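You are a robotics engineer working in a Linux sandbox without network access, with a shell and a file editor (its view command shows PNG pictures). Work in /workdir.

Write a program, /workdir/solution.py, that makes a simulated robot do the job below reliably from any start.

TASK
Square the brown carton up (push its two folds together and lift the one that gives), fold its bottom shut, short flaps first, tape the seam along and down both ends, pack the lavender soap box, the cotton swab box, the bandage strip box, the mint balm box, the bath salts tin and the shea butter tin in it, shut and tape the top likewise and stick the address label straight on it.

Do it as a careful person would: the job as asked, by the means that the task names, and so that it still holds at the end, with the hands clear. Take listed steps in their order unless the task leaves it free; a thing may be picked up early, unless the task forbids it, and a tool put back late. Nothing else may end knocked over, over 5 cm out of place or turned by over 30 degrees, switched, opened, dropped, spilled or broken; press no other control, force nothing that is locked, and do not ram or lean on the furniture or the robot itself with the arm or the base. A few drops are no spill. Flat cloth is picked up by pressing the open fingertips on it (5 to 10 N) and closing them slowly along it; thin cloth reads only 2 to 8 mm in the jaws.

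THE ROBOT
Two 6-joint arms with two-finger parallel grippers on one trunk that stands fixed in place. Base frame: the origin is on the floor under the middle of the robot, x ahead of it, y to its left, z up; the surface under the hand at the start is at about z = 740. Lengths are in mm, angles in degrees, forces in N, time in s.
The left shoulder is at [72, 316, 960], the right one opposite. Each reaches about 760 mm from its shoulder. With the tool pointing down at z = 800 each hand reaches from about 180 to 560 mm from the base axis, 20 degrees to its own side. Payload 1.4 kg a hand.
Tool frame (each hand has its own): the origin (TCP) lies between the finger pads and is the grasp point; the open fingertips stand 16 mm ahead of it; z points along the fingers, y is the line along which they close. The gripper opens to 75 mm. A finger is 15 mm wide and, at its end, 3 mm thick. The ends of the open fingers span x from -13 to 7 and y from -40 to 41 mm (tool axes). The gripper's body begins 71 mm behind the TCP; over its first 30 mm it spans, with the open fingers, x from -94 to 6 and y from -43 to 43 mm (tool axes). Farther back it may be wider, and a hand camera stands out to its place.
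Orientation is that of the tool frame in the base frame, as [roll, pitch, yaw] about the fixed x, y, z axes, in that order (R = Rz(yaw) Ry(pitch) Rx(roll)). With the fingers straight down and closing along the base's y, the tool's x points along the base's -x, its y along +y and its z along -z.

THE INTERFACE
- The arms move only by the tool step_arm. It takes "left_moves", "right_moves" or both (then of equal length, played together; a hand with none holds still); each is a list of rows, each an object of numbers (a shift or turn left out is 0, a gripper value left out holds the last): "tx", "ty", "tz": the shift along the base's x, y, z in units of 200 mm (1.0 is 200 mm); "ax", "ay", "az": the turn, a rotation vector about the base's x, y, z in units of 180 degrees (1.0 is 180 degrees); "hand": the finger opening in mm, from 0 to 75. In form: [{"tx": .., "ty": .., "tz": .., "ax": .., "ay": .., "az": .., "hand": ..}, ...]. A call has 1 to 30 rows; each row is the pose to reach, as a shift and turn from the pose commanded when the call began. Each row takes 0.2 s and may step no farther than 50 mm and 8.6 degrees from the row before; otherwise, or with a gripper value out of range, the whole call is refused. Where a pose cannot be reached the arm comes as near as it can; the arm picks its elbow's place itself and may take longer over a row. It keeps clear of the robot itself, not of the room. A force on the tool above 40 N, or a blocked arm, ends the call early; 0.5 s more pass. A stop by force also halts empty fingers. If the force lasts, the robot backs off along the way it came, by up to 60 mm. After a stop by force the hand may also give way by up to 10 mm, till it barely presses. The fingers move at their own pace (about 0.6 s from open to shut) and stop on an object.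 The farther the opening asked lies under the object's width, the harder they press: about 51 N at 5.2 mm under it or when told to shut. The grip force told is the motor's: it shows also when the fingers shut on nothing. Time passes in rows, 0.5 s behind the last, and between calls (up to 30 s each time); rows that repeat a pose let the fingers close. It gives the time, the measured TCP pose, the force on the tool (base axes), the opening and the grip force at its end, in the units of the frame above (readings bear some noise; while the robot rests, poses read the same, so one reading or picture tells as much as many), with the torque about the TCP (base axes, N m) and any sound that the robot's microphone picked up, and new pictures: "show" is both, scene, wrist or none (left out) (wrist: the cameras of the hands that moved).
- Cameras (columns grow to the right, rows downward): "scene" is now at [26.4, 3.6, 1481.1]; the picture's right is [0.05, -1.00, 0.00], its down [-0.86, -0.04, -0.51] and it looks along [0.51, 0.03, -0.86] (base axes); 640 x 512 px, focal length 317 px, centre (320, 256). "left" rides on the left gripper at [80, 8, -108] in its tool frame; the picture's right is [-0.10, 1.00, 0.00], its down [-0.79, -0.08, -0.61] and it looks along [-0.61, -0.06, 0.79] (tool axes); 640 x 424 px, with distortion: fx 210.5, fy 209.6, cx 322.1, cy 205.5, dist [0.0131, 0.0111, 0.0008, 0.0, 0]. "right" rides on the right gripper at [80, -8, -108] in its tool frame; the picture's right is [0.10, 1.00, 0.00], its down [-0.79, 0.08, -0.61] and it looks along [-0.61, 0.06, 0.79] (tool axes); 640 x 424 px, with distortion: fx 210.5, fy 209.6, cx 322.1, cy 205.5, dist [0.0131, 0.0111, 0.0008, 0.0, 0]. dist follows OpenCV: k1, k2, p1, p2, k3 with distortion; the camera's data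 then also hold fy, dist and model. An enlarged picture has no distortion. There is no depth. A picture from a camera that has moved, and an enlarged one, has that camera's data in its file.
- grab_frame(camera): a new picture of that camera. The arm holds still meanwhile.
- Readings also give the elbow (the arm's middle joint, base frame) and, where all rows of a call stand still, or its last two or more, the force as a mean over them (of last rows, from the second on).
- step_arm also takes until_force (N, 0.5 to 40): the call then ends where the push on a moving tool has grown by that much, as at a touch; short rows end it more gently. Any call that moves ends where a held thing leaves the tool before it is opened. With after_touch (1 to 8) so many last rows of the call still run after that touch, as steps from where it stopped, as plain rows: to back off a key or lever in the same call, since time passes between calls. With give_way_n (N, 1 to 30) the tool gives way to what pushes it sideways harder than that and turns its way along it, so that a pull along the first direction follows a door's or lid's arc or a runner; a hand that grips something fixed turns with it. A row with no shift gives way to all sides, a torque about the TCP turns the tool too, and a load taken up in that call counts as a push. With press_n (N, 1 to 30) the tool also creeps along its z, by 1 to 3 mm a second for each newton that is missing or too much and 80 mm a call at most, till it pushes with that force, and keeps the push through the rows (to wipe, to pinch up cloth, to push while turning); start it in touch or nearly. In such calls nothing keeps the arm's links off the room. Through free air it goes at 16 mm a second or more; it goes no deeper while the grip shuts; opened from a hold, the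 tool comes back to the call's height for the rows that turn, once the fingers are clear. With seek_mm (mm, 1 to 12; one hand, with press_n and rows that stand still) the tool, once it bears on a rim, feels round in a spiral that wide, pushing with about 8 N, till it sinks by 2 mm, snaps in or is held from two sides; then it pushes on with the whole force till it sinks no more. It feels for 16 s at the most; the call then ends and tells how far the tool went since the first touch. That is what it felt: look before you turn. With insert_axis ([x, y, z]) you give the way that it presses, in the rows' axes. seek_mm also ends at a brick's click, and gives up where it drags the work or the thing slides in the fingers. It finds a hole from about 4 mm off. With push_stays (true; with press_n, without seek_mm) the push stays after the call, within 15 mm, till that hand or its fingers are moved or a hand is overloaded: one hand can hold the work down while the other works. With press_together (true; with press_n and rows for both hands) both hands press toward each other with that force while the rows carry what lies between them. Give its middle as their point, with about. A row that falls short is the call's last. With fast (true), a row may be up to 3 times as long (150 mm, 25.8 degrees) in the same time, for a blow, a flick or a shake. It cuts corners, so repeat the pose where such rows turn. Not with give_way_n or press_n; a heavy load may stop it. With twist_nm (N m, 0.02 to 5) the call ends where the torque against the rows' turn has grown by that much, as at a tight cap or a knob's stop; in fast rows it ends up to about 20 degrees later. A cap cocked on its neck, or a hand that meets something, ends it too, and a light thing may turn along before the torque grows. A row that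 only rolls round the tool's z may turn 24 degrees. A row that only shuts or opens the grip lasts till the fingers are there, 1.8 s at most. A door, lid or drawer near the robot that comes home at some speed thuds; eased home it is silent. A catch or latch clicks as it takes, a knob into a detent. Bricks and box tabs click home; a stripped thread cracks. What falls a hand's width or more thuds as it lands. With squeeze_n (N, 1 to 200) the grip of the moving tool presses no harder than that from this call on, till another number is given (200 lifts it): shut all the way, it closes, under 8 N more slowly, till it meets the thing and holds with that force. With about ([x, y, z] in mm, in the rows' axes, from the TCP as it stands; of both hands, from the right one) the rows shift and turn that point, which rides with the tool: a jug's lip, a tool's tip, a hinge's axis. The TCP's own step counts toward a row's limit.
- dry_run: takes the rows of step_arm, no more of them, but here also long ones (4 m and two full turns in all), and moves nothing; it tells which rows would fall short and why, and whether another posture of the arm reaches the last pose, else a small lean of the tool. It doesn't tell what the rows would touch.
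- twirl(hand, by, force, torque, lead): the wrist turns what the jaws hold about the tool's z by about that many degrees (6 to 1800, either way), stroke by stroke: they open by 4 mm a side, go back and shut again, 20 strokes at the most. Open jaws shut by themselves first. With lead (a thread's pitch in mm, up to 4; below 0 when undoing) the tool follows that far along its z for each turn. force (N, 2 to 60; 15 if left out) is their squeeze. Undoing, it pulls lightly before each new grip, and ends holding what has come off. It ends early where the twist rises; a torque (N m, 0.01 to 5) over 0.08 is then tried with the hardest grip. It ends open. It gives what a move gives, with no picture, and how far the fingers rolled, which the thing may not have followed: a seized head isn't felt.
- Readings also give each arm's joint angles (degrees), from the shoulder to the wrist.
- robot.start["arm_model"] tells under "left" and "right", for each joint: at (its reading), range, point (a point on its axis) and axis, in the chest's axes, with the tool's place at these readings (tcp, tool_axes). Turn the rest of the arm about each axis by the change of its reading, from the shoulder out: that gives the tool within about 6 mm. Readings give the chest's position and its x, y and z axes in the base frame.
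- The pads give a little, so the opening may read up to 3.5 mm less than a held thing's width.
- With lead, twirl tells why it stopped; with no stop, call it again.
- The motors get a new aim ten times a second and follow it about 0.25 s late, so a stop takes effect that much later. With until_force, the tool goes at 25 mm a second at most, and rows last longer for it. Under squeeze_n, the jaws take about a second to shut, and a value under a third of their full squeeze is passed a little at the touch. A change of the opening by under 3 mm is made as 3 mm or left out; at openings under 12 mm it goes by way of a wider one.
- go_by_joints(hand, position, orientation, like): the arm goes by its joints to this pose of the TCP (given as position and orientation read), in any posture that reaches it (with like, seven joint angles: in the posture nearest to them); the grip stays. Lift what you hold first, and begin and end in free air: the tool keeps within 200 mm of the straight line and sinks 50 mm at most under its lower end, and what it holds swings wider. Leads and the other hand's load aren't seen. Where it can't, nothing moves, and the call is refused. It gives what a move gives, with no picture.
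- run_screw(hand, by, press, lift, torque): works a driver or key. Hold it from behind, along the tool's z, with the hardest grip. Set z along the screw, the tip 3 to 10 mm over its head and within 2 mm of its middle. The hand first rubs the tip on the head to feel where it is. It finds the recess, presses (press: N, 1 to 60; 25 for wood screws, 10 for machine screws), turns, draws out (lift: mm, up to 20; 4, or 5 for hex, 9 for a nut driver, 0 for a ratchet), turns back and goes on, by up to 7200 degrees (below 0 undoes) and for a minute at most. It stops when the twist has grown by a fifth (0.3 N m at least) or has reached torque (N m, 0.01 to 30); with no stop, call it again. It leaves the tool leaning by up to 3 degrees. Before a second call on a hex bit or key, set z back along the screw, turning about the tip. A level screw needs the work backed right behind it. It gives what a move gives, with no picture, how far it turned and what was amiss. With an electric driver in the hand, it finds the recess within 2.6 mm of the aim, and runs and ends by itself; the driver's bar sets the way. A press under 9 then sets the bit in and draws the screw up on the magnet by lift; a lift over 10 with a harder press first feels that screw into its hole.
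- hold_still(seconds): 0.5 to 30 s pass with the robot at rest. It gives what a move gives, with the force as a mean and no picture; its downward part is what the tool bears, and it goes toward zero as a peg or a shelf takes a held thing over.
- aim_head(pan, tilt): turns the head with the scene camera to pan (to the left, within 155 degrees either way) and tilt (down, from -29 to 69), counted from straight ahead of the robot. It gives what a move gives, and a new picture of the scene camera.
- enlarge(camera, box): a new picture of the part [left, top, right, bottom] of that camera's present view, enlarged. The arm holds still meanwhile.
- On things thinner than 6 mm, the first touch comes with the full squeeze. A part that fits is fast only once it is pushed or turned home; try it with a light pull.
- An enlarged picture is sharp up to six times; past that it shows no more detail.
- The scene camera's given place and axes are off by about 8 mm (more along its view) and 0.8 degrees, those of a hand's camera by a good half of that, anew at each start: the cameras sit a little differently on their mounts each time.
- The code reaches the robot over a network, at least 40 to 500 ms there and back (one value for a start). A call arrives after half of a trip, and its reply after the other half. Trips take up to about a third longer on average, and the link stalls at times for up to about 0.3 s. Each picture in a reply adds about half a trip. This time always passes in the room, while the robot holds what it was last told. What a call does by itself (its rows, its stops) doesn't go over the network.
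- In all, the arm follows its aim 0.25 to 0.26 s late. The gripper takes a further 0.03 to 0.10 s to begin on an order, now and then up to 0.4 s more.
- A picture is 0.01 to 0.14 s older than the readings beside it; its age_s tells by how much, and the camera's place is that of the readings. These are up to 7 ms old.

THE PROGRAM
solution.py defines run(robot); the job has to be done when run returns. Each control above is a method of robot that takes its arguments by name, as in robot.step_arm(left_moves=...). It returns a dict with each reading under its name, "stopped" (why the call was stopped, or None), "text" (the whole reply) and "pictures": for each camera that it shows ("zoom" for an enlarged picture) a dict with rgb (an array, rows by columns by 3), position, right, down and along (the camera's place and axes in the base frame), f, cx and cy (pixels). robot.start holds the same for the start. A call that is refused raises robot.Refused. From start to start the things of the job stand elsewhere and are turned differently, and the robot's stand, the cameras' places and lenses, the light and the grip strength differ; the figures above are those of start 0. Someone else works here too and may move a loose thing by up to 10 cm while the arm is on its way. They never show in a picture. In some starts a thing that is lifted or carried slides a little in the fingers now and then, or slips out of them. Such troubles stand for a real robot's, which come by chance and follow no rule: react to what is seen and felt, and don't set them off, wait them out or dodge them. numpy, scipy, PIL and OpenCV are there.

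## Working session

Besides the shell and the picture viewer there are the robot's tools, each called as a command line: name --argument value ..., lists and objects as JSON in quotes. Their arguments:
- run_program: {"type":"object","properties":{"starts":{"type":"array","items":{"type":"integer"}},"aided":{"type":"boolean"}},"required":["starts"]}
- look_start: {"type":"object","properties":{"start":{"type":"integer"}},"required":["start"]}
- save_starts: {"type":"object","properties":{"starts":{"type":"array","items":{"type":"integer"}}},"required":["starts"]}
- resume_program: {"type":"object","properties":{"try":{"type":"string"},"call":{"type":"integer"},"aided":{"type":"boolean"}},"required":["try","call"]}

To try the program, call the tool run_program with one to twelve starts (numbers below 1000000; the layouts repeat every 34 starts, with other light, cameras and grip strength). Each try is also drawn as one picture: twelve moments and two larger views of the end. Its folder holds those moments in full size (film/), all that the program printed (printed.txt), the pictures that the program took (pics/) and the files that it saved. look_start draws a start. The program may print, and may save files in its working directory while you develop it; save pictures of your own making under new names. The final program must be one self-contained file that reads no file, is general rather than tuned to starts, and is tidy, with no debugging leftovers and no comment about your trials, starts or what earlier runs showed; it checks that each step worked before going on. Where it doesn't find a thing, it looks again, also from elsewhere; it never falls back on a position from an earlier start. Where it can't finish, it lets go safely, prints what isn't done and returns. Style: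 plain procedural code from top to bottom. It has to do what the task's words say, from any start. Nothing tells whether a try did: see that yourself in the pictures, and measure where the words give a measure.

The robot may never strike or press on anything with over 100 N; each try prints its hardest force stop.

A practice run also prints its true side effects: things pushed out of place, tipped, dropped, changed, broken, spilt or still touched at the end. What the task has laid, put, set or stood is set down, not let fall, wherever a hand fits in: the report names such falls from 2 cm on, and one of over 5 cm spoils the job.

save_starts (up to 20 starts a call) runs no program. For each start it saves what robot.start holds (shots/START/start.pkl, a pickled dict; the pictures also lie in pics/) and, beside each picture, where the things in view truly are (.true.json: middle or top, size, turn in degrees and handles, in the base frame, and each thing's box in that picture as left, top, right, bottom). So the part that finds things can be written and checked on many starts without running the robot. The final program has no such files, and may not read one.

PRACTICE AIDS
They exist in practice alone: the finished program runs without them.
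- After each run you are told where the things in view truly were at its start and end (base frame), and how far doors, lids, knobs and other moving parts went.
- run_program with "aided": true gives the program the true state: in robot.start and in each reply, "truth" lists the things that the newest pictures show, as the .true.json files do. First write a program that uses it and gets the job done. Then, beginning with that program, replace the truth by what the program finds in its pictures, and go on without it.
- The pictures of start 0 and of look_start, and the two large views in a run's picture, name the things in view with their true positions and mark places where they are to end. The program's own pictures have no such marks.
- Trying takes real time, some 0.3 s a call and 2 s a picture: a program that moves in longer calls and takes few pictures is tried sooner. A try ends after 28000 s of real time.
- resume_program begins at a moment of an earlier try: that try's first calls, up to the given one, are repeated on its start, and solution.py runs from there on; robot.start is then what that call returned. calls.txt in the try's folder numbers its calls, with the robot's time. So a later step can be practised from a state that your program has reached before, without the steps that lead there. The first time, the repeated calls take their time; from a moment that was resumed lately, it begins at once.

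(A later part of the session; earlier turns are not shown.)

run_program --starts '[108,110,121,106,139,126,133,116,117,138,17,12]' --aided true

```text
start 108: the program ran to its end; ended at 188 s after 90 calls; force stops 0; side effects: none; picture: runs/090_start108/film.png
truly, at the start (base frame, mm): brown carton middle [428.0, 27.0, 742.0], turned -101.0 degrees; lavender soap box middle [435.0, 251.0, 763.0], turned 143.0 degrees; brown carton inside top [387.0, 35.0, 818.0], turned -101.0 degrees; cotton swab box middle [347.0, 318.0, 764.0], turned 143.0 degrees; bandage strip box middle [486.0, 319.0, 762.0], turned 143.0 degrees; mint balm box middle [399.0, 385.0, 766.0], turned 143.0 degrees; bath salts tin middle [535.0, 382.0, 773.0], turned 143.0 degrees; shea butter tin middle [447.0, 449.0, 766.0], turned 143.0 degrees; address label middle [430.0, -448.0, 824.0], turned -90.0 degrees; brown carton back bottom flap middle [315.0, -104.0, 751.0], turned to 0.0 degrees (shut 90.0, open 0.0); brown carton front bottom flap middle [343.0, 44.0, 742.0], turned to 0.0 degrees (shut 90.0, open 0.0); brown carton left bottom flap middle [354.0, 77.0, 748.0], turned to 0.0 degrees (shut 90.0, open 0.0); brown carton back wall middle [399.0, -120.0, 751.0], turned to 178.0 degrees (shut 90.0, open 0.0); brown carton left wall middle [435.0, 62.0, 748.0], turned to 2.0 degrees (shut 90.0, open 0.0); brown carton back top flap middle [484.0, -137.0, 751.0], turned to 0.0 degrees (shut 90.0, open 0.0); brown carton front top flap middle [513.0, 11.0, 742.0], turned to 0.0 degrees (shut 90.0, open 0.0)
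truly, at the end (base frame, mm): brown carton middle [442.0, -68.0, 742.0], turned -95.0 degrees; lavender soap box middle [435.0, 251.0, 763.0], turned 143.0 degrees; cotton swab box middle [347.0, 318.0, 764.0], turned 143.0 degrees; bandage strip box middle [486.0, 319.0, 762.0], turned 143.0 degrees; mint balm box middle [399.0, 385.0, 766.0], turned 143.0 degrees; bath salts tin middle [535.0, 382.0, 773.0], turned 143.0 degrees; shea butter tin middle [447.0, 449.0, 766.0], turned 143.0 degrees; address label middle [430.0, -448.0, 824.0], turned -90.0 degrees; label feeder middle [456.0, -448.0, 786.0], turned -90.0 degrees; packing work board middle [405.0, -385.0, 744.0], turned -90.0 degrees; red tape gun middle [403.0, -322.0, 778.0], turned 0.0 degrees; toiletries work board middle [446.0, 356.0, 744.0], turned 143.0 degrees; brown carton right bottom flap middle [351.0, -170.0, 819.0], turned to -0.0 degrees (shut 90.0, open 0.0)
truly, parts that move: brown carton back bottom flap turns from 90 (shut) to 0 (open) degrees: 0 at the start, 0 to 0 on the way, 0 at the end; brown carton front bottom flap turns from 90 (shut) to 0 (open) degrees: 0 at the start, 0 to 0.1 on the way, 0 at the end; brown carton left bottom flap turns from 90 (shut) to 0 (open) degrees: 0 at the start, 0 to 0 on the way, 0 at the end; brown carton back wall turns from 90 (shut) to 0 (open) degrees: 178 at the start, 45 to 178 on the way, 88.1 at the end; brown carton left wall turns from 90 (shut) to 0 (open) degrees: 2 at the start, 2 to 135 on the way, 91.9 at the end; brown carton back top flap turns from 90 (shut) to 0 (open) degrees: 0 at the start, -0.8 to 0 on the way, -0.8 at the end; brown carton front top flap turns from 90 (shut) to 0 (open) degrees: 0 at the start,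 0 to 0.4 on the way, 0.4 at the end; brown carton left top flap turns from 90 (shut) to 0 (open) degrees: 0 at the start, 0 to 3.4 on the way, 1.4 at the end

start 110: the program ran to its end; ended at 205 s after 96 calls; force stops 0; side effects: none; picture: runs/090_start110/film.png
truly, at the start (base frame, mm): lavender soap box middle [414.0, 524.0, 763.0], turned 7.0 degrees; brown carton inside top [441.0, 111.0, 818.0], turned -107.0 degrees; cotton swab box middle [524.0, 538.0, 764.0], turned 7.0 degrees; bandage strip box middle [425.0, 440.0, 762.0], turned 7.0 degrees; mint balm box middle [534.0, 453.0, 766.0], turned 7.0 degrees; bath salts tin middle [434.0, 361.0, 773.0], turned 7.0 degrees; shea butter tin middle [543.0, 374.0, 766.0], turned 7.0 degrees; address label middle [480.0, -398.0, 824.0], turned -90.0 degrees; brown carton back bottom flap middle [354.0, -19.0, 751.0], turned to 0.0 degrees (shut 90.0, open 0.0); brown carton back wall middle [437.0, -45.0, 751.0], turned to 178.0 degrees (shut 90.0, open 0.0); brown carton front bottom flap middle [399.0, 124.0, 742.0], turned to 0.0 degrees (shut 90.0, open 0.0); brown carton left bottom flap middle [413.0, 156.0, 748.0], turned to 0.0 degrees (shut 90.0, open 0.0); brown carton left wall middle [492.0, 132.0, 748.0], turned to 2.0 degrees (shut 90.0, open 0.0); toiletries work board middle [480.0, 442.0, 744.0], turned 7.0 degrees; brown carton back top flap middle [519.0, -70.0, 751.0], turned to 0.0 degrees (shut 90.0, open 0.0); brown carton front top flap middle [564.0, 73.0, 742.0], turned to 0.0 degrees (shut 90.0, open 0.0)
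truly, at the end (base frame, mm): brown carton middle [485.0, -15.0, 742.0], turned -92.0 degrees; lavender soap box middle [414.0, 524.0, 763.0], turned 7.0 degrees; brown carton inside top [443.0, -13.0, 818.0], turned -92.0 degrees; cotton swab box middle [524.0, 538.0, 764.0], turned 7.0 degrees; bandage strip box middle [425.0, 440.0, 762.0], turned 7.0 degrees; mint balm box middle [534.0, 453.0, 766.0], turned 7.0 degrees; bath salts tin middle [434.0, 361.0, 773.0], turned 7.0 degrees; shea butter tin middle [543.0, 374.0, 766.0], turned 7.0 degrees; address label middle [480.0, -398.0, 824.0], turned -90.0 degrees; toiletries work board middle [480.0, 442.0, 744.0], turned 7.0 degrees; label feeder middle [506.0, -398.0, 786.0], turned -90.0 degrees; packing work board middle [455.0, -335.0, 744.0], turned -90.0 degrees; red tape gun middle [453.0, -272.0, 778.0], turned 0.0 degrees
truly, parts that move: brown carton back bottom flap turns from 90 (shut) to 0 (open) degrees: 0 at the start, 0 to 0 on the way, 0 at the end; brown carton back wall turns from 90 (shut) to 0 (open) degrees: 178 at the start, 45 to 178 on the way, 88.2 at the end; brown carton front bottom flap turns from 90 (shut) to 0 (open) degrees: 0 at the start, 0 to 0.1 on the way, 0.1 at the end; brown carton left bottom flap turns from 90 (shut) to 0 (open) degrees: 0 at the start, 0 to 0 on the way, 0 at the end; brown carton left wall turns from 90 (shut) to 0 (open) degrees: 2 at the start, 2 to 135 on the way, 91.8 at the end; brown carton back top flap turns from 90 (shut) to 0 (open) degrees: 0 at the start, -1.4 to 0 on the way, -1.3 at the end; brown carton front top flap turns from 90 (shut) to 0 (open) degrees: 0 at the start, 0 to 0.3 on the way, 0.3 at the end; brown carton left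 top flap turns from 90 (shut) to 0 (open) degrees: 0 at the start, 0 to 4.2 on the way, 1.1 at the end

start 121: the program ran to its end; ended at 171 s after 89 calls; force stops 0; side effects: none; picture: runs/090_start121/film.png
truly, at the start (base frame, mm): brown carton middle [401.0, -7.0, 742.0], turned -97.0 degrees; lavender soap box middle [529.0, 397.0, 763.0], turned -59.0 degrees; brown carton inside top [359.0, -2.0, 818.0], turned -97.0 degrees; cotton swab box middle [586.0, 303.0, 764.0], turned -59.0 degrees; bandage strip box middle [456.0, 353.0, 762.0], turned -59.0 degrees; mint balm box middle [513.0, 259.0, 766.0], turned -59.0 degrees; bath salts tin middle [388.0, 312.0, 773.0], turned -59.0 degrees; shea butter tin middle [445.0, 218.0, 766.0], turned -59.0 degrees; address label middle [411.0, -474.0, 824.0], turned -93.0 degrees; brown carton back bottom flap middle [298.0, -146.0, 751.0], turned to 0.0 degrees (shut 90.0, open 0.0); brown carton front bottom flap middle [315.0, 3.0, 742.0], turned to 0.0 degrees (shut 90.0, open 0.0); brown carton left bottom flap middle [323.0, 37.0, 748.0], turned to 0.0 degrees (shut 90.0, open 0.0); brown carton back wall middle [384.0, -156.0, 751.0], turned to 178.0 degrees (shut 90.0, open 0.0); brown carton left wall middle [405.0, 28.0, 748.0], turned to 2.0 degrees (shut 90.0, open 0.0); brown carton back top flap middle [469.0, -166.0, 751.0], turned to 0.0 degrees (shut 90.0, open 0.0); brown carton front top flap middle [487.0, -17.0, 742.0], turned to 0.0 degrees (shut 90.0, open 0.0)
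truly, at the end (base frame, mm): brown carton middle [425.0, -101.0, 742.0], turned -95.0 degrees; lavender soap box middle [529.0, 397.0, 763.0], turned -59.0 degrees; brown carton inside top [383.0, -98.0, 818.0], turned -95.0 degrees; cotton swab box middle [586.0, 303.0, 764.0], turned -59.0 degrees; bandage strip box middle [456.0, 353.0, 762.0], turned -59.0 degrees; mint balm box middle [513.0, 259.0, 766.0], turned -59.0 degrees; bath salts tin middle [388.0, 312.0, 773.0], turned -59.0 degrees; shea butter tin middle [445.0, 218.0, 766.0], turned -59.0 degrees; address label middle [411.0, -474.0, 824.0], turned -93.0 degrees; label feeder middle [437.0, -475.0, 786.0], turned -93.0 degrees; packing work board middle [390.0, -409.0, 744.0], turned -93.0 degrees; red tape gun middle [392.0, -346.0, 778.0], turned -3.0 degrees; brown carton right bottom flap middle [334.0, -203.0, 819.0], turned to -0.0 degrees (shut 90.0, open 0.0); brown carton right wall middle [416.0, -210.0, 819.0], turned to 91.8 degrees (shut 90.0, open 0.0); toiletries work board middle [480.0, 304.0, 744.0], turned -59.0 degrees
truly, parts that move: brown carton back bottom flap turns from 90 (shut) to 0 (open) degrees: 0 at the start, 0 to 0 on the way, 0 at the end; brown carton front bottom flap turns from 90 (shut) to 0 (open) degrees: 0 at the start, 0 to 0 on the way, 0 at the end; brown carton left bottom flap turns from 90 (shut) to 0 (open) degrees: 0 at the start, 0 to 0 on the way, 0 at the end; brown carton back wall turns from 90 (shut) to 0 (open) degrees: 178 at the start, 45 to 178 on the way, 88.2 at the end; brown carton left wall turns from 90 (shut) to 0 (open) degrees: 2 at the start, 2 to 135 on the way, 91.8 at the end; brown carton back top flap turns from 90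 (shut) to 0 (open) degrees: 0 at the start, -0.8 to 0 on the way, -0.8 at the end; brown carton front top flap turns from 90 (shut) to 0 (open) degrees: 0 at the start, 0 to 0.2 on the way, 0.2 at the end; brown carton left top flap turns from 90 (shut) to 0 (open) degrees: 0 at the start, 0 to 3.4 on the way, 1.3 at the end

start 106: the program ran to its end; ended at 99 s after 63 calls; force stops 0; side effects: none; picture: runs/090_start106/film.png
truly, at the start (base frame, mm): brown carton middle [409.0, 44.0, 742.0], turned -67.0 degrees; lavender soap box middle [583.0, 429.0, 763.0], turned -71.0 degrees; brown carton inside top [371.0, 28.0, 818.0], turned -67.0 degrees; cotton swab box middle [620.0, 325.0, 764.0], turned -71.0 degrees; bandage strip box middle [503.0, 400.0, 762.0], turned -71.0 degrees; mint balm box middle [540.0, 297.0, 766.0], turned -71.0 degrees; bath salts tin middle [428.0, 374.0, 773.0], turned -71.0 degrees; shea butter tin middle [464.0, 270.0, 766.0], turned -71.0 degrees; address label middle [530.0, -498.0, 824.0], turned -90.0 degrees; brown carton front bottom flap middle [330.0, 10.0, 742.0], turned to 0.0 degrees (shut 90.0, open 0.0); brown carton left bottom flap middle [320.0, 44.0, 748.0], turned to 0.0 degrees (shut 90.0, open 0.0); brown carton back bottom flap middle [388.0, -128.0, 751.0], turned to 0.0 degrees (shut 90.0, open 0.0); brown carton left wall middle [396.0, 76.0, 748.0], turned to 2.0 degrees (shut 90.0, open 0.0); brown carton back wall middle [468.0, -94.0, 751.0], turned to 178.0 degrees (shut 90.0, open 0.0); brown carton left top flap middle [472.0, 109.0, 748.0], turned to 0.0 degrees (shut 90.0, open 0.0); brown carton front top flap middle [489.0, 78.0, 742.0], turned to 0.0 degrees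 (shut 90.0, open 0.0)
truly, at the end (base frame, mm): brown carton middle [409.0, 44.0, 742.0], turned -67.0 degrees; lavender soap box middle [583.0, 429.0, 763.0], turned -71.0 degrees; brown carton inside top [371.0, 28.0, 818.0], turned -67.0 degrees; cotton swab box middle [620.0, 325.0, 764.0], turned -71.0 degrees; bandage strip box middle [503.0, 400.0, 762.0], turned -71.0 degrees; mint balm box middle [540.0, 297.0, 766.0], turned -71.0 degrees; bath salts tin middle [428.0, 374.0, 773.0], turned -71.0 degrees; shea butter tin middle [464.0, 270.0, 766.0], turned -71.0 degrees; address label middle [530.0, -498.0, 824.0], turned -90.0 degrees; packing work board middle [505.0, -435.0, 744.0], turned -90.0 degrees; label feeder middle [556.0, -498.0, 786.0], turned -90.0 degrees
truly, parts that move: brown carton front bottom flap turns from 90 (shut) to 0 (open) degrees: 0 at the start, 0 to 0 on the way, 0 at the end; brown carton left bottom flap turns from 90 (shut) to 0 (open) degrees: 0 at the start, 0 to 0 on the way, 0 at the end; brown carton back bottom flap turns from 90 (shut) to 0 (open) degrees: 0 at the start, 0 to 0 on the way, 0 at the end; brown carton left wall turns from 90 (shut) to 0 (open) degrees: 2 at the start, 2 to 2 on the way, 2 at the end; brown carton back wall turns from 90 (shut) to 0 (open) degrees: 178 at the start, 178 to 178 on the way, 178 at the end; brown carton left top flap turns from 90 (shut) to 0 (open) degrees: 0 at the start, 0 to 0 on the way, 0 at the end; brown carton front top flap turns from 90 (shut) to 0 (open) degrees: 0 at the start, 0 to 0 on the way, 0 at the end; brown carton back top flap turns from 90 (shut) to 0 (open) degrees: 0 at the start, 0 to 0 on the way, 0 at the end
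Stopped at calibrating: row 3 steps farther than a row can; nothing moved. Not done: calibrating, finding the things, squaring the carton up, standing it bottom up, folding the bottom shut, taping the bottom, turning it upright, packing, bringing it back, folding the top shut, taping the top, putting the tape gun back, sticking the label on.

start 139: the program ran to its end; ended at 170 s after 89 calls; force stops 0; side effects: none; picture: runs/090_start139/film.png
truly, at the start (base frame, mm): brown carton middle [368.0, 70.0, 742.0], turned -81.0 degrees; lavender soap box middle [381.0, 326.0, 763.0], turned 94.0 degrees; brown carton inside top [326.0, 63.0, 818.0], turned -81.0 degrees; cotton swab box middle [374.0, 436.0, 764.0], turned 94.0 degrees; bandage strip box middle [466.0, 332.0, 762.0], turned 94.0 degrees; mint balm box middle [458.0, 441.0, 766.0], turned 94.0 degrees; bath salts tin middle [546.0, 337.0, 773.0], turned 94.0 degrees; shea butter tin middle [538.0, 447.0, 766.0], turned 94.0 degrees; address label middle [464.0, -433.0, 824.0], turned -86.0 degrees; brown carton front bottom flap middle [282.0, 56.0, 742.0], turned to 0.0 degrees (shut 90.0, open 0.0); brown carton left bottom flap middle [281.0, 92.0, 748.0], turned to 0.0 degrees (shut 90.0, open 0.0); brown carton back bottom flap middle [306.0, -92.0, 751.0], turned to 0.0 degrees (shut 90.0, open 0.0); brown carton left wall middle [362.0, 105.0, 748.0], turned to 2.0 degrees (shut 90.0, open 0.0); brown carton back wall middle [391.0, -78.0, 751.0], turned to 178.0 degrees (shut 90.0, open 0.0); brown carton left top flap middle [444.0, 118.0, 748.0], turned to 0.0 degrees (shut 90.0, open 0.0); brown carton front top flap middle [453.0, 84.0, 742.0], turned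 to 0.0 degrees (shut 90.0, open 0.0)
truly, at the end (base frame, mm): brown carton middle [477.0, -46.0, 742.0], turned -92.0 degrees; lavender soap box middle [381.0, 326.0, 763.0], turned 94.0 degrees; brown carton inside top [435.0, -45.0, 818.0], turned -92.0 degrees; cotton swab box middle [374.0, 436.0, 764.0], turned 94.0 degrees; bandage strip box middle [466.0, 332.0, 762.0], turned 94.0 degrees; mint balm box middle [458.0, 441.0, 766.0], turned 94.0 degrees; bath salts tin middle [546.0, 337.0, 773.0], turned 94.0 degrees; shea butter tin middle [538.0, 447.0, 766.0], turned 94.0 degrees; address label middle [464.0, -433.0, 824.0], turned -86.0 degrees; label feeder middle [490.0, -431.0, 786.0], turned -86.0 degrees; packing work board middle [435.0, -371.0, 744.0], turned -86.0 degrees; toiletries work board middle [467.0, 387.0, 744.0], turned 94.0 degrees; red tape gun middle [429.0, -308.0, 778.0], turned 4.0 degrees
truly, parts that move: brown carton front bottom flap turns from 90 (shut) to 0 (open) degrees: 0 at the start, 0 to 0.1 on the way, 0.1 at the end; brown carton left bottom flap turns from 90 (shut) to 0 (open) degrees: 0 at the start, 0 to 0 on the way, 0 at the end; brown carton back bottom flap turns from 90 (shut) to 0 (open) degrees: 0 at the start, 0 to 0 on the way, 0 at the end; brown carton left wall turns from 90 (shut) to 0 (open) degrees: 2 at the start, 2 to 135 on the way, 91.8 at the end; brown carton back wall turns from 90 (shut) to 0 (open) degrees: 178 at the start, 45 to 178 on the way, 88.2 at the end; brown carton left top flap turns from 90 (shut) to 0 (open) degrees: 0 at the start, 0 to 3.7 on the way, 1.2 at the end; brown carton front top flap turns from 90 (shut) to 0 (open) degrees: 0 at the start, 0 to 0.3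 on the way, 0.3 at the end; brown carton back top flap turns from 90 (shut) to 0 (open) degrees: 0 at the start, -1 to 0 on the way, -1 at the end

start 126: the program ran to its end; ended at 262 s after 117 calls; force stops 0; side effects: none; picture: runs/090_start126/film.png
truly, at the start (base frame, mm): brown carton middle [379.0, 62.0, 742.0], turned -71.0 degrees; lavender soap box middle [456.0, 446.0, 763.0], turned 15.0 degrees; brown carton inside top [339.0, 48.0, 818.0], turned -71.0 degrees; cotton swab box middle [563.0, 473.0, 764.0], turned 15.0 degrees; bandage strip box middle [477.0, 363.0, 762.0], turned 15.0 degrees; mint balm box middle [584.0, 391.0, 766.0], turned 15.0 degrees; bath salts tin middle [498.0, 286.0, 773.0], turned 15.0 degrees; shea butter tin middle [604.0, 314.0, 766.0], turned 15.0 degrees; address label middle [462.0, -427.0, 824.0], turned -91.0 degrees; brown carton front bottom flap middle [298.0, 33.0, 742.0], turned to 0.0 degrees (shut 90.0, open 0.0); brown carton left bottom flap middle [290.0, 68.0, 748.0], turned to 0.0 degrees (shut 90.0, open 0.0); brown carton back bottom flap middle [347.0, -108.0, 751.0], turned to 0.0 degrees (shut 90.0, open 0.0); brown carton left wall middle [367.0, 95.0, 748.0], turned to 2.0 degrees (shut 90.0, open 0.0); brown carton back wall middle [429.0, -80.0, 751.0], turned to 178.0 degrees (shut 90.0, open 0.0); brown carton left top flap middle [445.0, 122.0, 748.0], turned to 0.0 degrees (shut 90.0, open 0.0); brown carton front top flap middle [461.0, 90.0, 742.0], turned to 0.0 degrees (shut 90.0, open 0.0)
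truly, at the end (base frame, mm): brown carton middle [475.0, -22.0, 742.0], turned -88.0 degrees; lavender soap box middle [456.0, 446.0, 763.0], turned 15.0 degrees; brown carton inside top [433.0, -23.0, 818.0], turned -88.0 degrees; cotton swab box middle [563.0, 473.0, 764.0], turned 15.0 degrees; bandage strip box middle [477.0, 363.0, 762.0], turned 15.0 degrees; mint balm box middle [584.0, 391.0, 766.0], turned 15.0 degrees; bath salts tin middle [498.0, 286.0, 773.0], turned 15.0 degrees; shea butter tin middle [604.0, 314.0, 766.0], turned 15.0 degrees; address label middle [462.0, -427.0, 824.0], turned -91.0 degrees; label feeder middle [488.0, -427.0, 786.0], turned -91.0 degrees; packing work board middle [439.0, -363.0, 744.0], turned -91.0 degrees; red tape gun middle [439.0, -300.0, 778.0], turned -1.0 degrees
truly, parts that move: brown carton front bottom flap turns from 90 (shut) to 0 (open) degrees: 0 at the start, 0 to 0 on the way, 0 at the end; brown carton left bottom flap turns from 90 (shut) to 0 (open) degrees: 0 at the start, 0 to 0.1 on the way, 0.1 at the end; brown carton back bottom flap turns from 90 (shut) to 0 (open) degrees: 0 at the start, 0 to 0.1 on the way, 0.1 at the end; brown carton left wall turns from 90 (shut) to 0 (open) degrees: 2 at the start, 2 to 135 on the way, 87 at the end; brown carton back wall turns from 90 (shut) to 0 (open) degrees: 178 at the start, 45 to 178 on the way, 93 at the end; brown carton left top flap turns from 90 (shut) to 0 (open) degrees: 0 at the start, 0 to 2.8 on the way, 1.4 at the end; brown carton front top flap turns from 90 (shut) to 0 (open) degrees: 0 at the start, 0 to 0.4 on the way, 0.4 at the end; brown carton back top flap turns from 90 (shut) to 0 (open) degrees: 0 at the start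, -0.3 to 0.1 on the way, -0.3 at the end
Mishap: the carton tilts but does not open.

start 133: the program ran to its end; ended at 168 s after 89 calls; force stops 0; side effects: none; picture: runs/090_start133/film.png
truly, at the start (base frame, mm): brown carton middle [489.0, 49.0, 742.0], turned -83.0 degrees; lavender soap box middle [468.0, 294.0, 763.0], turned 102.0 degrees; brown carton inside top [447.0, 44.0, 818.0], turned -83.0 degrees; cotton swab box middle [446.0, 402.0, 764.0], turned 102.0 degrees; bandage strip box middle [552.0, 312.0, 762.0], turned 102.0 degrees; mint balm box middle [529.0, 420.0, 766.0], turned 102.0 degrees; bath salts tin middle [630.0, 328.0, 773.0], turned 102.0 degrees; shea butter tin middle [607.0, 436.0, 766.0], turned 102.0 degrees; address label middle [565.0, -426.0, 824.0], turned -90.0 degrees; brown carton front bottom flap middle [403.0, 39.0, 742.0], turned to 0.0 degrees (shut 90.0, open 0.0); brown carton left bottom flap middle [403.0, 74.0, 748.0], turned to 0.0 degrees (shut 90.0, open 0.0); brown carton back bottom flap middle [420.0, -110.0, 751.0], turned to 0.0 degrees (shut 90.0, open 0.0); brown carton left wall middle [485.0, 84.0, 748.0], turned to 2.0 degrees (shut 90.0, open 0.0); brown carton back wall middle [506.0, -100.0, 751.0], turned to 178.0 degrees (shut 90.0, open 0.0); toiletries work board middle [545.0, 367.0, 744.0], turned 102.0 degrees; brown carton left top flap middle [566.0, 93.0, 748.0], turned to 0.0 degrees (shut 90.0, open 0.0)
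truly, at the end (base frame, mm): brown carton middle [482.0, -40.0, 742.0], turned -91.0 degrees; lavender soap box middle [468.0, 294.0, 763.0], turned 102.0 degrees; brown carton inside top [440.0, -39.0, 818.0], turned -91.0 degrees; cotton swab box middle [446.0, 402.0, 764.0], turned 102.0 degrees; bandage strip box middle [552.0, 312.0, 762.0], turned 102.0 degrees; mint balm box middle [529.0, 420.0, 766.0], turned 102.0 degrees; bath salts tin middle [630.0, 328.0, 773.0], turned 102.0 degrees; shea butter tin middle [607.0, 436.0, 766.0], turned 102.0 degrees; address label middle [565.0, -426.0, 824.0], turned -90.0 degrees
truly, parts that move: brown carton front bottom flap turns from 90 (shut) to 0 (open) degrees: 0 at the start, 0 to 0 on the way, 0 at the end; brown carton left bottom flap turns from 90 (shut) to 0 (open) degrees: 0 at the start, 0 to 0 on the way, 0 at the end; brown carton back bottom flap turns from 90 (shut) to 0 (open) degrees: 0 at the start, 0 to 0 on the way, 0 at the end; brown carton left wall turns from 90 (shut) to 0 (open) degrees: 2 at the start, 2 to 135 on the way, 91.8 at the end; brown carton back wall turns from 90 (shut) to 0 (open) degrees: 178 at the start, 45 to 178 on the way, 88.2 at the end; brown carton left top flap turns from 90 (shut) to 0 (open) degrees: 0 at the start, 0 to 3.2 on the way, 1.4 at the end; brown carton front top flap turns from 90 (shut) to 0 (open) degrees: 0 at the start, 0 to 0.2 on the way, 0.2 at the end; brown carton back top flap turns from 90 (shut) to 0 (open) degrees: 0 at the start, -0.6 to 0 on the way, -0.6 at the end

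start 116: the program ran to its end; ended at 270 s after 117 calls; force stops 0; side effects: none; picture: runs/090_start116/film.png
truly, at the start (base frame, mm): brown carton middle [517.0, 58.0, 742.0], turned -66.0 degrees; lavender soap box middle [537.0, 267.0, 763.0], turned 169.0 degrees; brown carton inside top [479.0, 41.0, 818.0], turned -66.0 degrees; cotton swab box middle [429.0, 288.0, 764.0], turned 169.0 degrees; bandage strip box middle [554.0, 350.0, 762.0], turned 169.0 degrees; mint balm box middle [446.0, 372.0, 766.0], turned 169.0 degrees; bath salts tin middle [569.0, 428.0, 773.0], turned 169.0 degrees; shea butter tin middle [462.0, 450.0, 766.0], turned 169.0 degrees; address label middle [565.0, -434.0, 824.0], turned -88.0 degrees; brown carton left bottom flap middle [428.0, 56.0, 748.0], turned to 0.0 degrees (shut 90.0, open 0.0); brown carton front bottom flap middle [438.0, 23.0, 742.0], turned to 0.0 degrees (shut 90.0, open 0.0); brown carton back bottom flap middle [499.0, -114.0, 751.0], turned to 0.0 degrees (shut 90.0, open 0.0); brown carton left wall middle [503.0, 90.0, 748.0], turned to 2.0 degrees (shut 90.0, open 0.0); brown carton back wall middle [578.0, -79.0, 751.0], turned to 178.0 degrees (shut 90.0, open 0.0); brown carton left top flap middle [578.0, 123.0, 748.0], turned to 0.0 degrees (shut 90.0, open 0.0); toiletries work board middle [501.0, 366.0, 744.0], turned 169.0 degrees
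truly, at the end (base frame, mm): brown carton middle [482.0, -31.0, 742.0], turned -89.0 degrees; lavender soap box middle [537.0, 267.0, 763.0], turned 169.0 degrees; brown carton inside top [440.0, -32.0, 818.0], turned -89.0 degrees; cotton swab box middle [429.0, 288.0, 764.0], turned 169.0 degrees; bandage strip box middle [554.0, 350.0, 762.0], turned 169.0 degrees; mint balm box middle [446.0, 372.0, 766.0], turned 169.0 degrees; bath salts tin middle [569.0, 428.0, 773.0], turned 169.0 degrees; shea butter tin middle [462.0, 450.0, 766.0], turned 169.0 degrees; address label middle [565.0, -434.0, 824.0], turned -88.0 degrees; toiletries work board middle [501.0, 366.0, 744.0], turned 169.0 degrees
truly, parts that move: brown carton left bottom flap turns from 90 (shut) to 0 (open) degrees: 0 at the start, 0 to 0 on the way, 0 at the end; brown carton front bottom flap turns from 90 (shut) to 0 (open) degrees: 0 at the start, 0 to 0.1 on the way, 0.1 at the end; brown carton back bottom flap turns from 90 (shut) to 0 (open) degrees: 0 at the start, 0 to 0.2 on the way, 0.2 at the end; brown carton left wall turns from 90 (shut) to 0 (open) degrees: 2 at the start, 2 to 135 on the way, 87.1 at the end; brown carton back wall turns from 90 (shut) to 0 (open) degrees: 178 at the start, 45 to 178 on the way, 92.9 at the end; brown carton left top flap turns from 90 (shut) to 0 (open) degrees: 0 at the start, 0 to 3 on the way, 1.3 at the end; brown carton front top flap turns from 90 (shut) to 0 (open) degrees: 0 at the start, 0 to 0.3 on the way, 0.2 at the end; brown carton back top flap turns from 90 (shut) to 0 (open) degrees: 0 at the start, -0.5 to 0.2 on the way, -0.5 at the end
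Mishap: the carton tilts but does not open.

start 117: the program ran to its end; ended at 161 s after 89 calls; force stops 0; side effects: none; picture: runs/090_start117/film.png
truly, at the start (base frame, mm): brown carton middle [376.0, 0.0, 742.0], turned -77.0 degrees; lavender soap box middle [419.0, 401.0, 763.0], turned 15.0 degrees; brown carton inside top [335.0, -9.0, 818.0], turned -77.0 degrees; cotton swab box middle [525.0, 430.0, 764.0], turned 15.0 degrees; bandage strip box middle [441.0, 319.0, 762.0], turned 15.0 degrees; mint balm box middle [547.0, 348.0, 766.0], turned 15.0 degrees; bath salts tin middle [462.0, 242.0, 773.0], turned 15.0 degrees; shea butter tin middle [568.0, 271.0, 766.0], turned 15.0 degrees; address label middle [418.0, -492.0, 824.0], turned -87.0 degrees; brown carton left bottom flap middle [287.0, 16.0, 748.0], turned to 0.0 degrees (shut 90.0, open 0.0); brown carton front bottom flap middle [291.0, -19.0, 742.0], turned to 0.0 degrees (shut 90.0, open 0.0); brown carton left wall middle [368.0, 34.0, 748.0], turned to 2.0 degrees (shut 90.0, open 0.0); brown carton back bottom flap middle [325.0, -165.0, 751.0], turned to 0.0 degrees (shut 90.0, open 0.0); brown carton back wall middle [409.0, -146.0, 751.0], turned to 178.0 degrees (shut 90.0, open 0.0); brown carton left top flap middle [448.0, 53.0, 748.0], turned to 0.0 degrees (shut 90.0, open 0.0); brown carton front top flap middle [460.0, 19.0, 742.0], turned to 0.0 degrees (shut 90.0, open 0.0)
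truly, at the end (base frame, mm): brown carton middle [437.0, -100.0, 742.0], turned -90.0 degrees; lavender soap box middle [419.0, 401.0, 763.0], turned 15.0 degrees; brown carton inside top [395.0, -100.0, 818.0], turned -90.0 degrees; cotton swab box middle [525.0, 430.0, 764.0], turned 15.0 degrees; bandage strip box middle [441.0, 319.0, 762.0], turned 15.0 degrees; mint balm box middle [547.0, 348.0, 766.0], turned 15.0 degrees; bath salts tin middle [462.0, 242.0, 773.0], turned 15.0 degrees; shea butter tin middle [568.0, 271.0, 766.0], turned 15.0 degrees; address label middle [418.0, -492.0, 824.0], turned -87.0 degrees; label feeder middle [444.0, -491.0, 786.0], turned -87.0 degrees; packing work board middle [390.0, -430.0, 744.0], turned -87.0 degrees; red tape gun middle [385.0, -367.0, 778.0], turned 3.0 degrees; brown carton right bottom flap middle [354.0, -209.0, 819.0], turned to -0.0 degrees (shut 90.0, open 0.0); brown carton right wall middle [437.0, -209.0, 819.0], turned to 91.6 degrees (shut 90.0, open 0.0)
truly, parts that move: brown carton left bottom flap turns from 90 (shut) to 0 (open) degrees: 0 at the start, 0 to 0 on the way, 0 at the end; brown carton front bottom flap turns from 90 (shut) to 0 (open) degrees: 0 at the start, 0 to 0.1 on the way, 0.1 at the end; brown carton left wall turns from 90 (shut) to 0 (open) degrees: 2 at the start, 2 to 135 on the way, 91.6 at the end; brown carton back bottom flap turns from 90 (shut) to 0 (open) degrees: 0 at the start, 0 to 0 on the way, 0 at the end; brown carton back wall turns from 90 (shut) to 0 (open) degrees: 178 at the start, 45 to 178 on the way, 88.4 at the end; brown carton left top flap turns from 90 (shut) to 0 (open) degrees: 0 at the start, 0 to 3 on the way, 1.3 at the end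; brown carton front top flap turns from 90 (shut) to 0 (open) degrees: 0 at the start, 0 to 0 on the way, 0 at the end; brown carton back top flap turns from 90 (shut) to 0 (open) degrees: 0 at the start, -0.5 to 0 on the way, -0.5 at the end

start 138: the program ran to its end; ended at 169 s after 89 calls; force stops 0; side effects: none; picture: runs/090_start138/film.png
truly, at the start (base frame, mm): brown carton middle [354.0, 52.0, 742.0], turned -82.0 degrees; lavender soap box middle [536.0, 467.0, 763.0], turned -55.0 degrees; brown carton inside top [313.0, 46.0, 818.0], turned -82.0 degrees; cotton swab box middle [598.0, 377.0, 764.0], turned -55.0 degrees; bandage strip box middle [466.0, 419.0, 762.0], turned -55.0 degrees; mint balm box middle [529.0, 328.0, 766.0], turned -55.0 degrees; bath salts tin middle [400.0, 373.0, 773.0], turned -55.0 degrees; shea butter tin middle [463.0, 283.0, 766.0], turned -55.0 degrees; address label middle [430.0, -448.0, 824.0], turned -90.0 degrees; brown carton front bottom flap middle [269.0, 40.0, 742.0], turned to 0.0 degrees (shut 90.0, open 0.0); brown carton back bottom flap middle [291.0, -109.0, 751.0], turned to 0.0 degrees (shut 90.0, open 0.0); brown carton left bottom flap middle [268.0, 75.0, 748.0], turned to 0.0 degrees (shut 90.0, open 0.0); brown carton back wall middle [376.0, -96.0, 751.0], turned to 178.0 degrees (shut 90.0, open 0.0); brown carton left wall middle [349.0, 87.0, 748.0], turned to 2.0 degrees (shut 90.0, open 0.0); brown carton front top flap middle [440.0, 65.0, 742.0], turned to 0.0 degrees (shut 90.0, open 0.0); brown carton left top flap middle [431.0, 99.0, 748.0], turned to 0.0 degrees (shut 90.0, open 0.0)
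truly, at the end (base frame, mm): brown carton middle [448.0, -59.0, 742.0], turned -90.0 degrees; lavender soap box middle [536.0, 467.0, 763.0], turned -55.0 degrees; brown carton inside top [406.0, -59.0, 818.0], turned -90.0 degrees; cotton swab box middle [598.0, 377.0, 764.0], turned -55.0 degrees; bandage strip box middle [466.0, 419.0, 762.0], turned -55.0 degrees; mint balm box middle [529.0, 328.0, 766.0], turned -55.0 degrees; bath salts tin middle [400.0, 373.0, 773.0], turned -55.0 degrees; shea butter tin middle [463.0, 283.0, 766.0], turned -55.0 degrees; address label middle [430.0, -448.0, 824.0], turned -90.0 degrees; label feeder middle [456.0, -448.0, 786.0], turned -90.0 degrees; packing work board middle [405.0, -385.0, 744.0], turned -90.0 degrees; red tape gun middle [403.0, -322.0, 778.0], turned 0.0 degrees; toiletries work board middle [493.0, 371.0, 744.0], turned -55.0 degrees; brown carton right bottom flap middle [366.0, -169.0, 819.0], turned to -0.0 degrees (shut 90.0, open 0.0)
truly, parts that move: brown carton front bottom flap turns from 90 (shut) to 0 (open) degrees: 0 at the start, 0 to 0.2 on the way, 0.2 at the end; brown carton back bottom flap turns from 90 (shut) to 0 (open) degrees: 0 at the start, 0 to 0 on the way, 0 at the end; brown carton left bottom flap turns from 90 (shut) to 0 (open) degrees: 0 at the start, 0 to 0 on the way, 0 at the end; brown carton back wall turns from 90 (shut) to 0 (open) degrees: 178 at the start, 45 to 178 on the way, 88.3 at the end; brown carton left wall turns from 90 (shut) to 0 (open) degrees: 2 at the start, 2 to 135 on the way, 91.7 at the end; brown carton front top flap turns from 90 (shut) to 0 (open) degrees: 0 at the start, 0 to 0.3 on the way, 0.3 at the end; brown carton left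 top flap turns from 90 (shut) to 0 (open) degrees: 0 at the start, 0 to 4 on the way, 1.2 at the end; brown carton back top flap turns from 90 (shut) to 0 (open) degrees: 0 at the start, -1.2 to 0 on the way, -1.2 at the end

start 17: the program ran to its end; ended at 174 s after 89 calls; force stops 0; side effects: none; picture: runs/090_start17/film.png
truly, at the start (base frame, mm): lavender soap box middle [358.0, 386.0, 763.0], turned 96.0 degrees; brown carton inside top [401.0, 137.0, 818.0], turned -104.0 degrees; cotton swab box middle [346.0, 495.0, 764.0], turned 96.0 degrees; bandage strip box middle [443.0, 395.0, 762.0], turned 96.0 degrees; mint balm box middle [431.0, 504.0, 766.0], turned 96.0 degrees; bath salts tin middle [522.0, 403.0, 773.0], turned 96.0 degrees; shea butter tin middle [510.0, 512.0, 766.0], turned 96.0 degrees; address label middle [464.0, -390.0, 824.0], turned -88.0 degrees; brown carton back bottom flap middle [321.0, 3.0, 751.0], turned to 0.0 degrees (shut 90.0, open 0.0); brown carton back wall middle [404.0, -18.0, 751.0], turned to 178.0 degrees (shut 90.0, open 0.0); brown carton front bottom flap middle [358.0, 148.0, 742.0], turned to 0.0 degrees (shut 90.0, open 0.0); brown carton left bottom flap middle [370.0, 181.0, 748.0], turned to 0.0 degrees (shut 90.0, open 0.0); brown carton back top flap middle [488.0, -40.0, 751.0], turned to 0.0 degrees (shut 90.0, open 0.0); brown carton left wall middle [450.0, 161.0, 748.0], turned to 2.0 degrees (shut 90.0, open 0.0); toiletries work board middle [442.0, 450.0, 744.0], turned 96.0 degrees; brown carton front top flap middle [525.0, 105.0, 742.0], turned to 0.0 degrees (shut 90.0, open 0.0)
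truly, at the end (base frame, mm): brown carton middle [476.0, 7.0, 742.0], turned -93.0 degrees; lavender soap box middle [358.0, 386.0, 763.0], turned 96.0 degrees; brown carton inside top [434.0, 9.0, 818.0], turned -93.0 degrees; cotton swab box middle [346.0, 495.0, 764.0], turned 96.0 degrees; bandage strip box middle [443.0, 395.0, 762.0], turned 96.0 degrees; mint balm box middle [431.0, 504.0, 766.0], turned 96.0 degrees; bath salts tin middle [522.0, 403.0, 773.0], turned 96.0 degrees; shea butter tin middle [510.0, 512.0, 766.0], turned 96.0 degrees; address label middle [464.0, -390.0, 824.0], turned -88.0 degrees; toiletries work board middle [442.0, 450.0, 744.0], turned 96.0 degrees; label feeder middle [490.0, -389.0, 786.0], turned -88.0 degrees; packing work board middle [437.0, -328.0, 744.0], turned -88.0 degrees; red tape gun middle [434.0, -265.0, 778.0], turned 2.0 degrees
truly, parts that move: brown carton back bottom flap turns from 90 (shut) to 0 (open) degrees: 0 at the start, 0 to 0 on the way, 0 at the end; brown carton back wall turns from 90 (shut) to 0 (open) degrees: 178 at the start, 45 to 178 on the way, 92.3 at the end; brown carton front bottom flap turns from 90 (shut) to 0 (open) degrees: 0 at the start, 0 to 0.5 on the way, 0.5 at the end; brown carton left bottom flap turns from 90 (shut) to 0 (open) degrees: 0 at the start, 0 to 0 on the way, 0 at the end; brown carton back top flap turns from 90 (shut) to 0 (open) degrees: 0 at the start, -0.8 to 0 on the way, -0.8 at the end; brown carton left wall turns from 90 (shut) to 0 (open) degrees: 2 at the start, 2 to 135 on the way, 87.7 at the end; brown carton front top flap turns from 90 (shut) to 0 (open) degrees: 0 at the start, 0 to 0.3 on the way, 0.3 at the end; brown carton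 left top flap turns from 90 (shut) to 0 (open) degrees: 0 at the start, 0 to 3.5 on the way, 1.3 at the end

start 12: the program ran to its end; ended at 181 s after 96 calls; force stops 0; side effects: none; picture: runs/090_start12/film.png
truly, at the start (base frame, mm): brown carton middle [418.0, 114.0, 742.0], turned -91.0 degrees; lavender soap box middle [471.0, 393.0, 763.0], turned 122.0 degrees; brown carton inside top [376.0, 115.0, 818.0], turned -91.0 degrees; cotton swab box middle [412.0, 486.0, 764.0], turned 122.0 degrees; bandage strip box middle [542.0, 439.0, 762.0], turned 122.0 degrees; mint balm box middle [484.0, 532.0, 766.0], turned 122.0 degrees; bath salts tin middle [610.0, 482.0, 773.0], turned 122.0 degrees; shea butter tin middle [551.0, 574.0, 766.0], turned 122.0 degrees; address label middle [480.0, -348.0, 824.0], turned -90.0 degrees; brown carton back bottom flap middle [328.0, -34.0, 751.0], turned to 0.0 degrees (shut 90.0, open 0.0); brown carton front bottom flap middle [332.0, 116.0, 742.0], turned to 0.0 degrees (shut 90.0, open 0.0); brown carton back wall middle [414.0, -36.0, 751.0], turned to 178.0 degrees (shut 90.0, open 0.0); brown carton left bottom flap middle [337.0, 151.0, 748.0], turned to 0.0 degrees (shut 90.0, open 0.0); brown carton left wall middle [419.0, 149.0, 748.0], turned to 2.0 degrees (shut 90.0, open 0.0); brown carton back top flap middle [501.0, -38.0, 751.0], turned to 0.0 degrees (shut 90.0, open 0.0); brown carton front top flap middle [505.0, 112.0, 742.0], turned to 0.0 degrees (shut 90.0, open 0.0)
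truly, at the end (base frame, mm): brown carton middle [485.0, 40.0, 742.0], turned -91.0 degrees; lavender soap box middle [471.0, 393.0, 763.0], turned 122.0 degrees; brown carton inside top [443.0, 41.0, 818.0], turned -91.0 degrees; cotton swab box middle [412.0, 486.0, 764.0], turned 122.0 degrees; bandage strip box middle [542.0, 439.0, 762.0], turned 122.0 degrees; mint balm box middle [484.0, 532.0, 766.0], turned 122.0 degrees; bath salts tin middle [610.0, 482.0, 773.0], turned 122.0 degrees; shea butter tin middle [551.0, 574.0, 766.0], turned 122.0 degrees; address label middle [480.0, -348.0, 824.0], turned -90.0 degrees; toiletries work board middle [517.0, 488.0, 744.0], turned 122.0 degrees; label feeder middle [506.0, -348.0, 786.0], turned -90.0 degrees; packing work board middle [455.0, -285.0, 744.0], turned -90.0 degrees
truly, parts that move: brown carton back bottom flap turns from 90 (shut) to 0 (open) degrees: 0 at the start, 0 to 0 on the way, 0 at the end; brown carton front bottom flap turns from 90 (shut) to 0 (open) degrees: 0 at the start, 0 to 0.1 on the way, 0.1 at the end; brown carton back wall turns from 90 (shut) to 0 (open) degrees: 178 at the start, 45 to 178 on the way, 88.3 at the end; brown carton left bottom flap turns from 90 (shut) to 0 (open) degrees: 0 at the start, 0 to 0 on the way, 0 at the end; brown carton left wall turns from 90 (shut) to 0 (open) degrees: 2 at the start, 2 to 135 on the way, 91.7 at the end; brown carton back top flap turns from 90 (shut) to 0 (open) degrees: 0 at the start, -1.1 to 0 on the way, -1.1 at the end; brown carton front top flap turns from 90 (shut) to 0 (open) degrees: 0 at the start, 0 to 0.2 on the way, 0.2 at the end; brown carton left top flap turns from 90 (shut) to 0 (open) degrees: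 0 at the start, 0 to 3.7 on the way, 1.2 at the end
```

```bash
cd /workdir; cat runs/090_start106/log.txt; tail -20 runs/090_start106/calls.txt | cut -c1-200; for d in runs/090_*; do echo "== $d"; grep -E "errors|saw (no|lav|cot|band|mint|bath|shea|addr|red)" $d/log.txt | awk '{ if ($2=="errors") print; else {for(i=1;i<=NF;i++) if($i=="score") printf "%s:%s ", substr($3,1,4), $(i+1); if ($3=="no") printf "NO-%s ", $4} } END {print ""}'; done
```

```text
#0 == stage 0 calibrating t=0
#52 errors [-1 0 12.3 -0.2 0.2 0.3] [-7 3.1 -2 -6 -13.5 -0.7 -5.1 -0.8 -3 0.1 -1.4 0 0.7] [0.3 0.7 -0.1 -1.2 0.6 -2.6 20.3 0.8 -2.9 0.1 -1.1 0 0.7] [509.1 323.9 1181.9] 25
#62 STOPPED row 3 steps farther than a row can; nothing moved
#63 END c[409 44 742] y-67.0 t0 
#63 END [530 -498 824] y-90.0 t0 None
43 59.8 s enlarge
44 61.8 s step_arm
45 62.0 s enlarge
46 64.0 s step_arm
47 64.2 s enlarge
48 68.5 s step_arm
49 68.7 s enlarge
50 70.5 s step_arm
51 70.7 s enlarge
52 73.5 s step_arm
53 85.5 s step_arm
54 85.7 s enlarge
55 88.4 s step_arm
56 88.6 s enlarge
57 90.4 s step_arm
58 91.7 s step_arm
59 93.1 s step_arm
60 94.4 s step_arm
61 97.9 s step_arm
62 99.1 s aim_head
== runs/090_start106
#52 errors [-1 0 12.3 -0.2 0.2 0.3] [-7 3.1 -2 -6 -13.5 -0.7 -5.1 -0.8 -3 0.1 -1.4 0 0.7] [0.3 0.7 -0.1 -1.2 0.6 -2.6 20.3 0.8 -2.9 0.1 -1.1 0 0.7] [509.1 323.9 1181.9] 25

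== runs/090_start108
#52 errors [-2.7 1.3 3.6 -0.2 -0.7 0.7] [0.5 0.5 -0.1 -3.3 1.7 1.9 -1.2 2 -2.6 -0.3 -1 -0 0.7] [0.1 0.9 -0.2 -0.6 0.3 2.2 8 -2.9 -3 0.1 -1.3 0 0.7] [558.4 212 1071.6] 23
addr:0.85 addr:0.84 red:0.73 lave:0.48 lave:0.53 cott:0.59 band:0.59 mint:0.72 bath:0.59 shea:0.58 
== runs/090_start110
#52 errors [-0 -1.9 12 0.3 0 0.3] [-0.2 0.3 0.4 -3.7 -0.3 1.9 -12.7 4 -2.2 -0.1 -1.3 0 0.7] [0.1 0.8 0.3 2.4 -0.1 1.1 12.8 -1.7 -3.2 0.1 -1.2 0 0.7] [607.7 250.7 1113] 28
addr:0.83 addr:0.78 red:0.67 lave:0.71 cott:0.75 band:0.61 mint:0.77 bath:0.62 shea:0.67 
== runs/090_start116
#52 errors [-0.1 -1.5 4.6 -0.6 0 0.1] [0.4 1 -0.6 -4 1 -0.3 -10.1 -0.1 -2.5 -0.2 -1.1 -0 0.7] [-0.3 0.6 0.6 1.9 -0.6 -5.3 18.1 0.3 -3.7 -0 -1.2 -0 0.7] [556.9 355.6 1213.4] 26
addr:0.91 addr:0.87 red:0.73 lave:0.76 cott:0.75 band:0.81 mint:0.79 bath:0.66 shea:0.67 
== runs/090_start117
#52 errors [-3.7 -3.8 10.5 -1 -0.2 0] [-1.1 0.9 0.1 0.9 -3.3 -0.8 8.5 2 -3.3 -0 -1.3 0 0.7] [0.2 0.5 -0 -1.3 0.5 -2.8 0.1 -1.3 -2.8 0.2 -1 0 0.7] [506.2 203.3 1064.4] 27
addr:0.89 addr:0.85 red:0.69 lave:0.77 cott:0.77 band:0.81 mint:0.78 bath:0.68 shea:0.72 
== runs/090_start12
#52 errors [-2.3 -2.7 3.7 0.6 -0.1 0.1] [0.1 0.8 0.2 -0.7 0.8 1 0.7 2.3 -2.6 -0.1 -1.3 -0 0.7] [-0.8 0.9 -0.1 0.8 -2.4 -1 3.9 -1.5 -3 0 -1.4 -0 0.7] [659.4 251.5 1109.6] 27
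addr:0.87 addr:0.87 red:0.70 lave:0.64 cott:0.62 band:0.61 mint:0.77 bath:0.63 shea:0.64 
== runs/090_start121
#52 errors [1.2 -3.5 0.4 0.2 -0.9 -0.2] [0.1 1 0.2 0.6 0.4 -0.7 2.3 1.7 -3 -0 -1.2 -0 0.7] [0.5 0.7 0.4 -1.5 1.5 2.7 -5.1 -1.2 -1.8 0.2 -1.2 0 0.6] [508.7 198.8 1056.9] 26
addr:0.90 addr:0.88 red:0.73 lave:0.70 cott:0.75 band:0.79 mint:0.73 bath:0.64 shea:0.73 
== runs/090_start126
#52 errors [7.3 1.4 -17.7 -0.3 -0.3 -0.4] [0.4 0.4 0 -2.9 1.6 -3.7 -13.8 -0.7 -3 -0.1 -1.2 -0 0.7] [0.4 0.5 0.1 0.1 1.6 1.8 -2.4 0.6 -2.7 0.2 -1 0 0.8] [560.1 246.6 1106] 25
addr:0.90 addr:0.87 red:0.73 lave:0.74 cott:0.75 band:0.80 mint:0.76 bath:0.65 shea:0.68 
== runs/090_start133
#52 errors [0.5 -4.7 -6.4 -0.2 -0.7 -0.5] [0.4 0.5 0 -3.4 1.2 1.6 -7.6 2.4 -2.2 -0.1 -1 -0 0.7] [-0.4 0.8 0.3 -0.2 -1.2 -1.6 5.9 -1.3 -2.8 0 -1.2 -0 0.7] [559.3 355 1213.6] 27
addr:0.88 addr:0.83 red:0.73 lave:0.72 cott:0.74 band:0.61 mint:0.78 bath:0.61 shea:0.62 
== runs/090_start138
#52 errors [1.1 -1 -21.2 0.1 -0.1 -0.4] [-0.2 0.7 -0.3 -3.7 -0.4 0.4 -21.9 2.9 -2.5 -0.3 -1.1 0 0.6] [0.1 0.9 0.1 2.4 0.1 0.8 4.7 -2.1 -3.2 0 -1.2 0 0.7] [558.9 194 1054] 27
addr:0.88 addr:0.85 red:0.69 lave:0.72 cott:0.73 band:0.75 mint:0.75 bath:0.63 shea:0.71 
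== runs/090_start139
#52 errors [0.4 -1.4 -3.7 0.6 0.5 -0.3] [0.7 0.9 -0.2 -2.3 2.8 3.2 -3.6 0.1 -3 -0.2 -1.1 -0 0.7] [0.5 0.7 0.5 -1.8 1.7 -1.4 2.8 0.1 -2.5 0.3 -1 0 0.7] [557.8 254.1 1116.7] 28
addr:0.88 addr:0.88 red:0.71 lave:0.72 cott:0.73 band:0.72 mint:0.75 bath:0.64 shea:0.66 
== runs/090_start17
#52 errors [-4.4 1 0.4 -0.8 -0.4 -0.4] [-0.6 0.6 0.5 2.8 -0.2 1 15.6 1.1 -2.9 -0.1 -1.2 0 0.7] [-0.5 0.6 -0 -0.6 -1.4 0.4 0.3 -1.3 -3 0.1 -1 -0 0.7] [610.5 250.9 1111.7] 25
addr:0.90 addr:0.88 red:0.72 lave:0.72 cott:0.74 band:0.79 mint:0.75 bath:0.64 shea:0.65 
```

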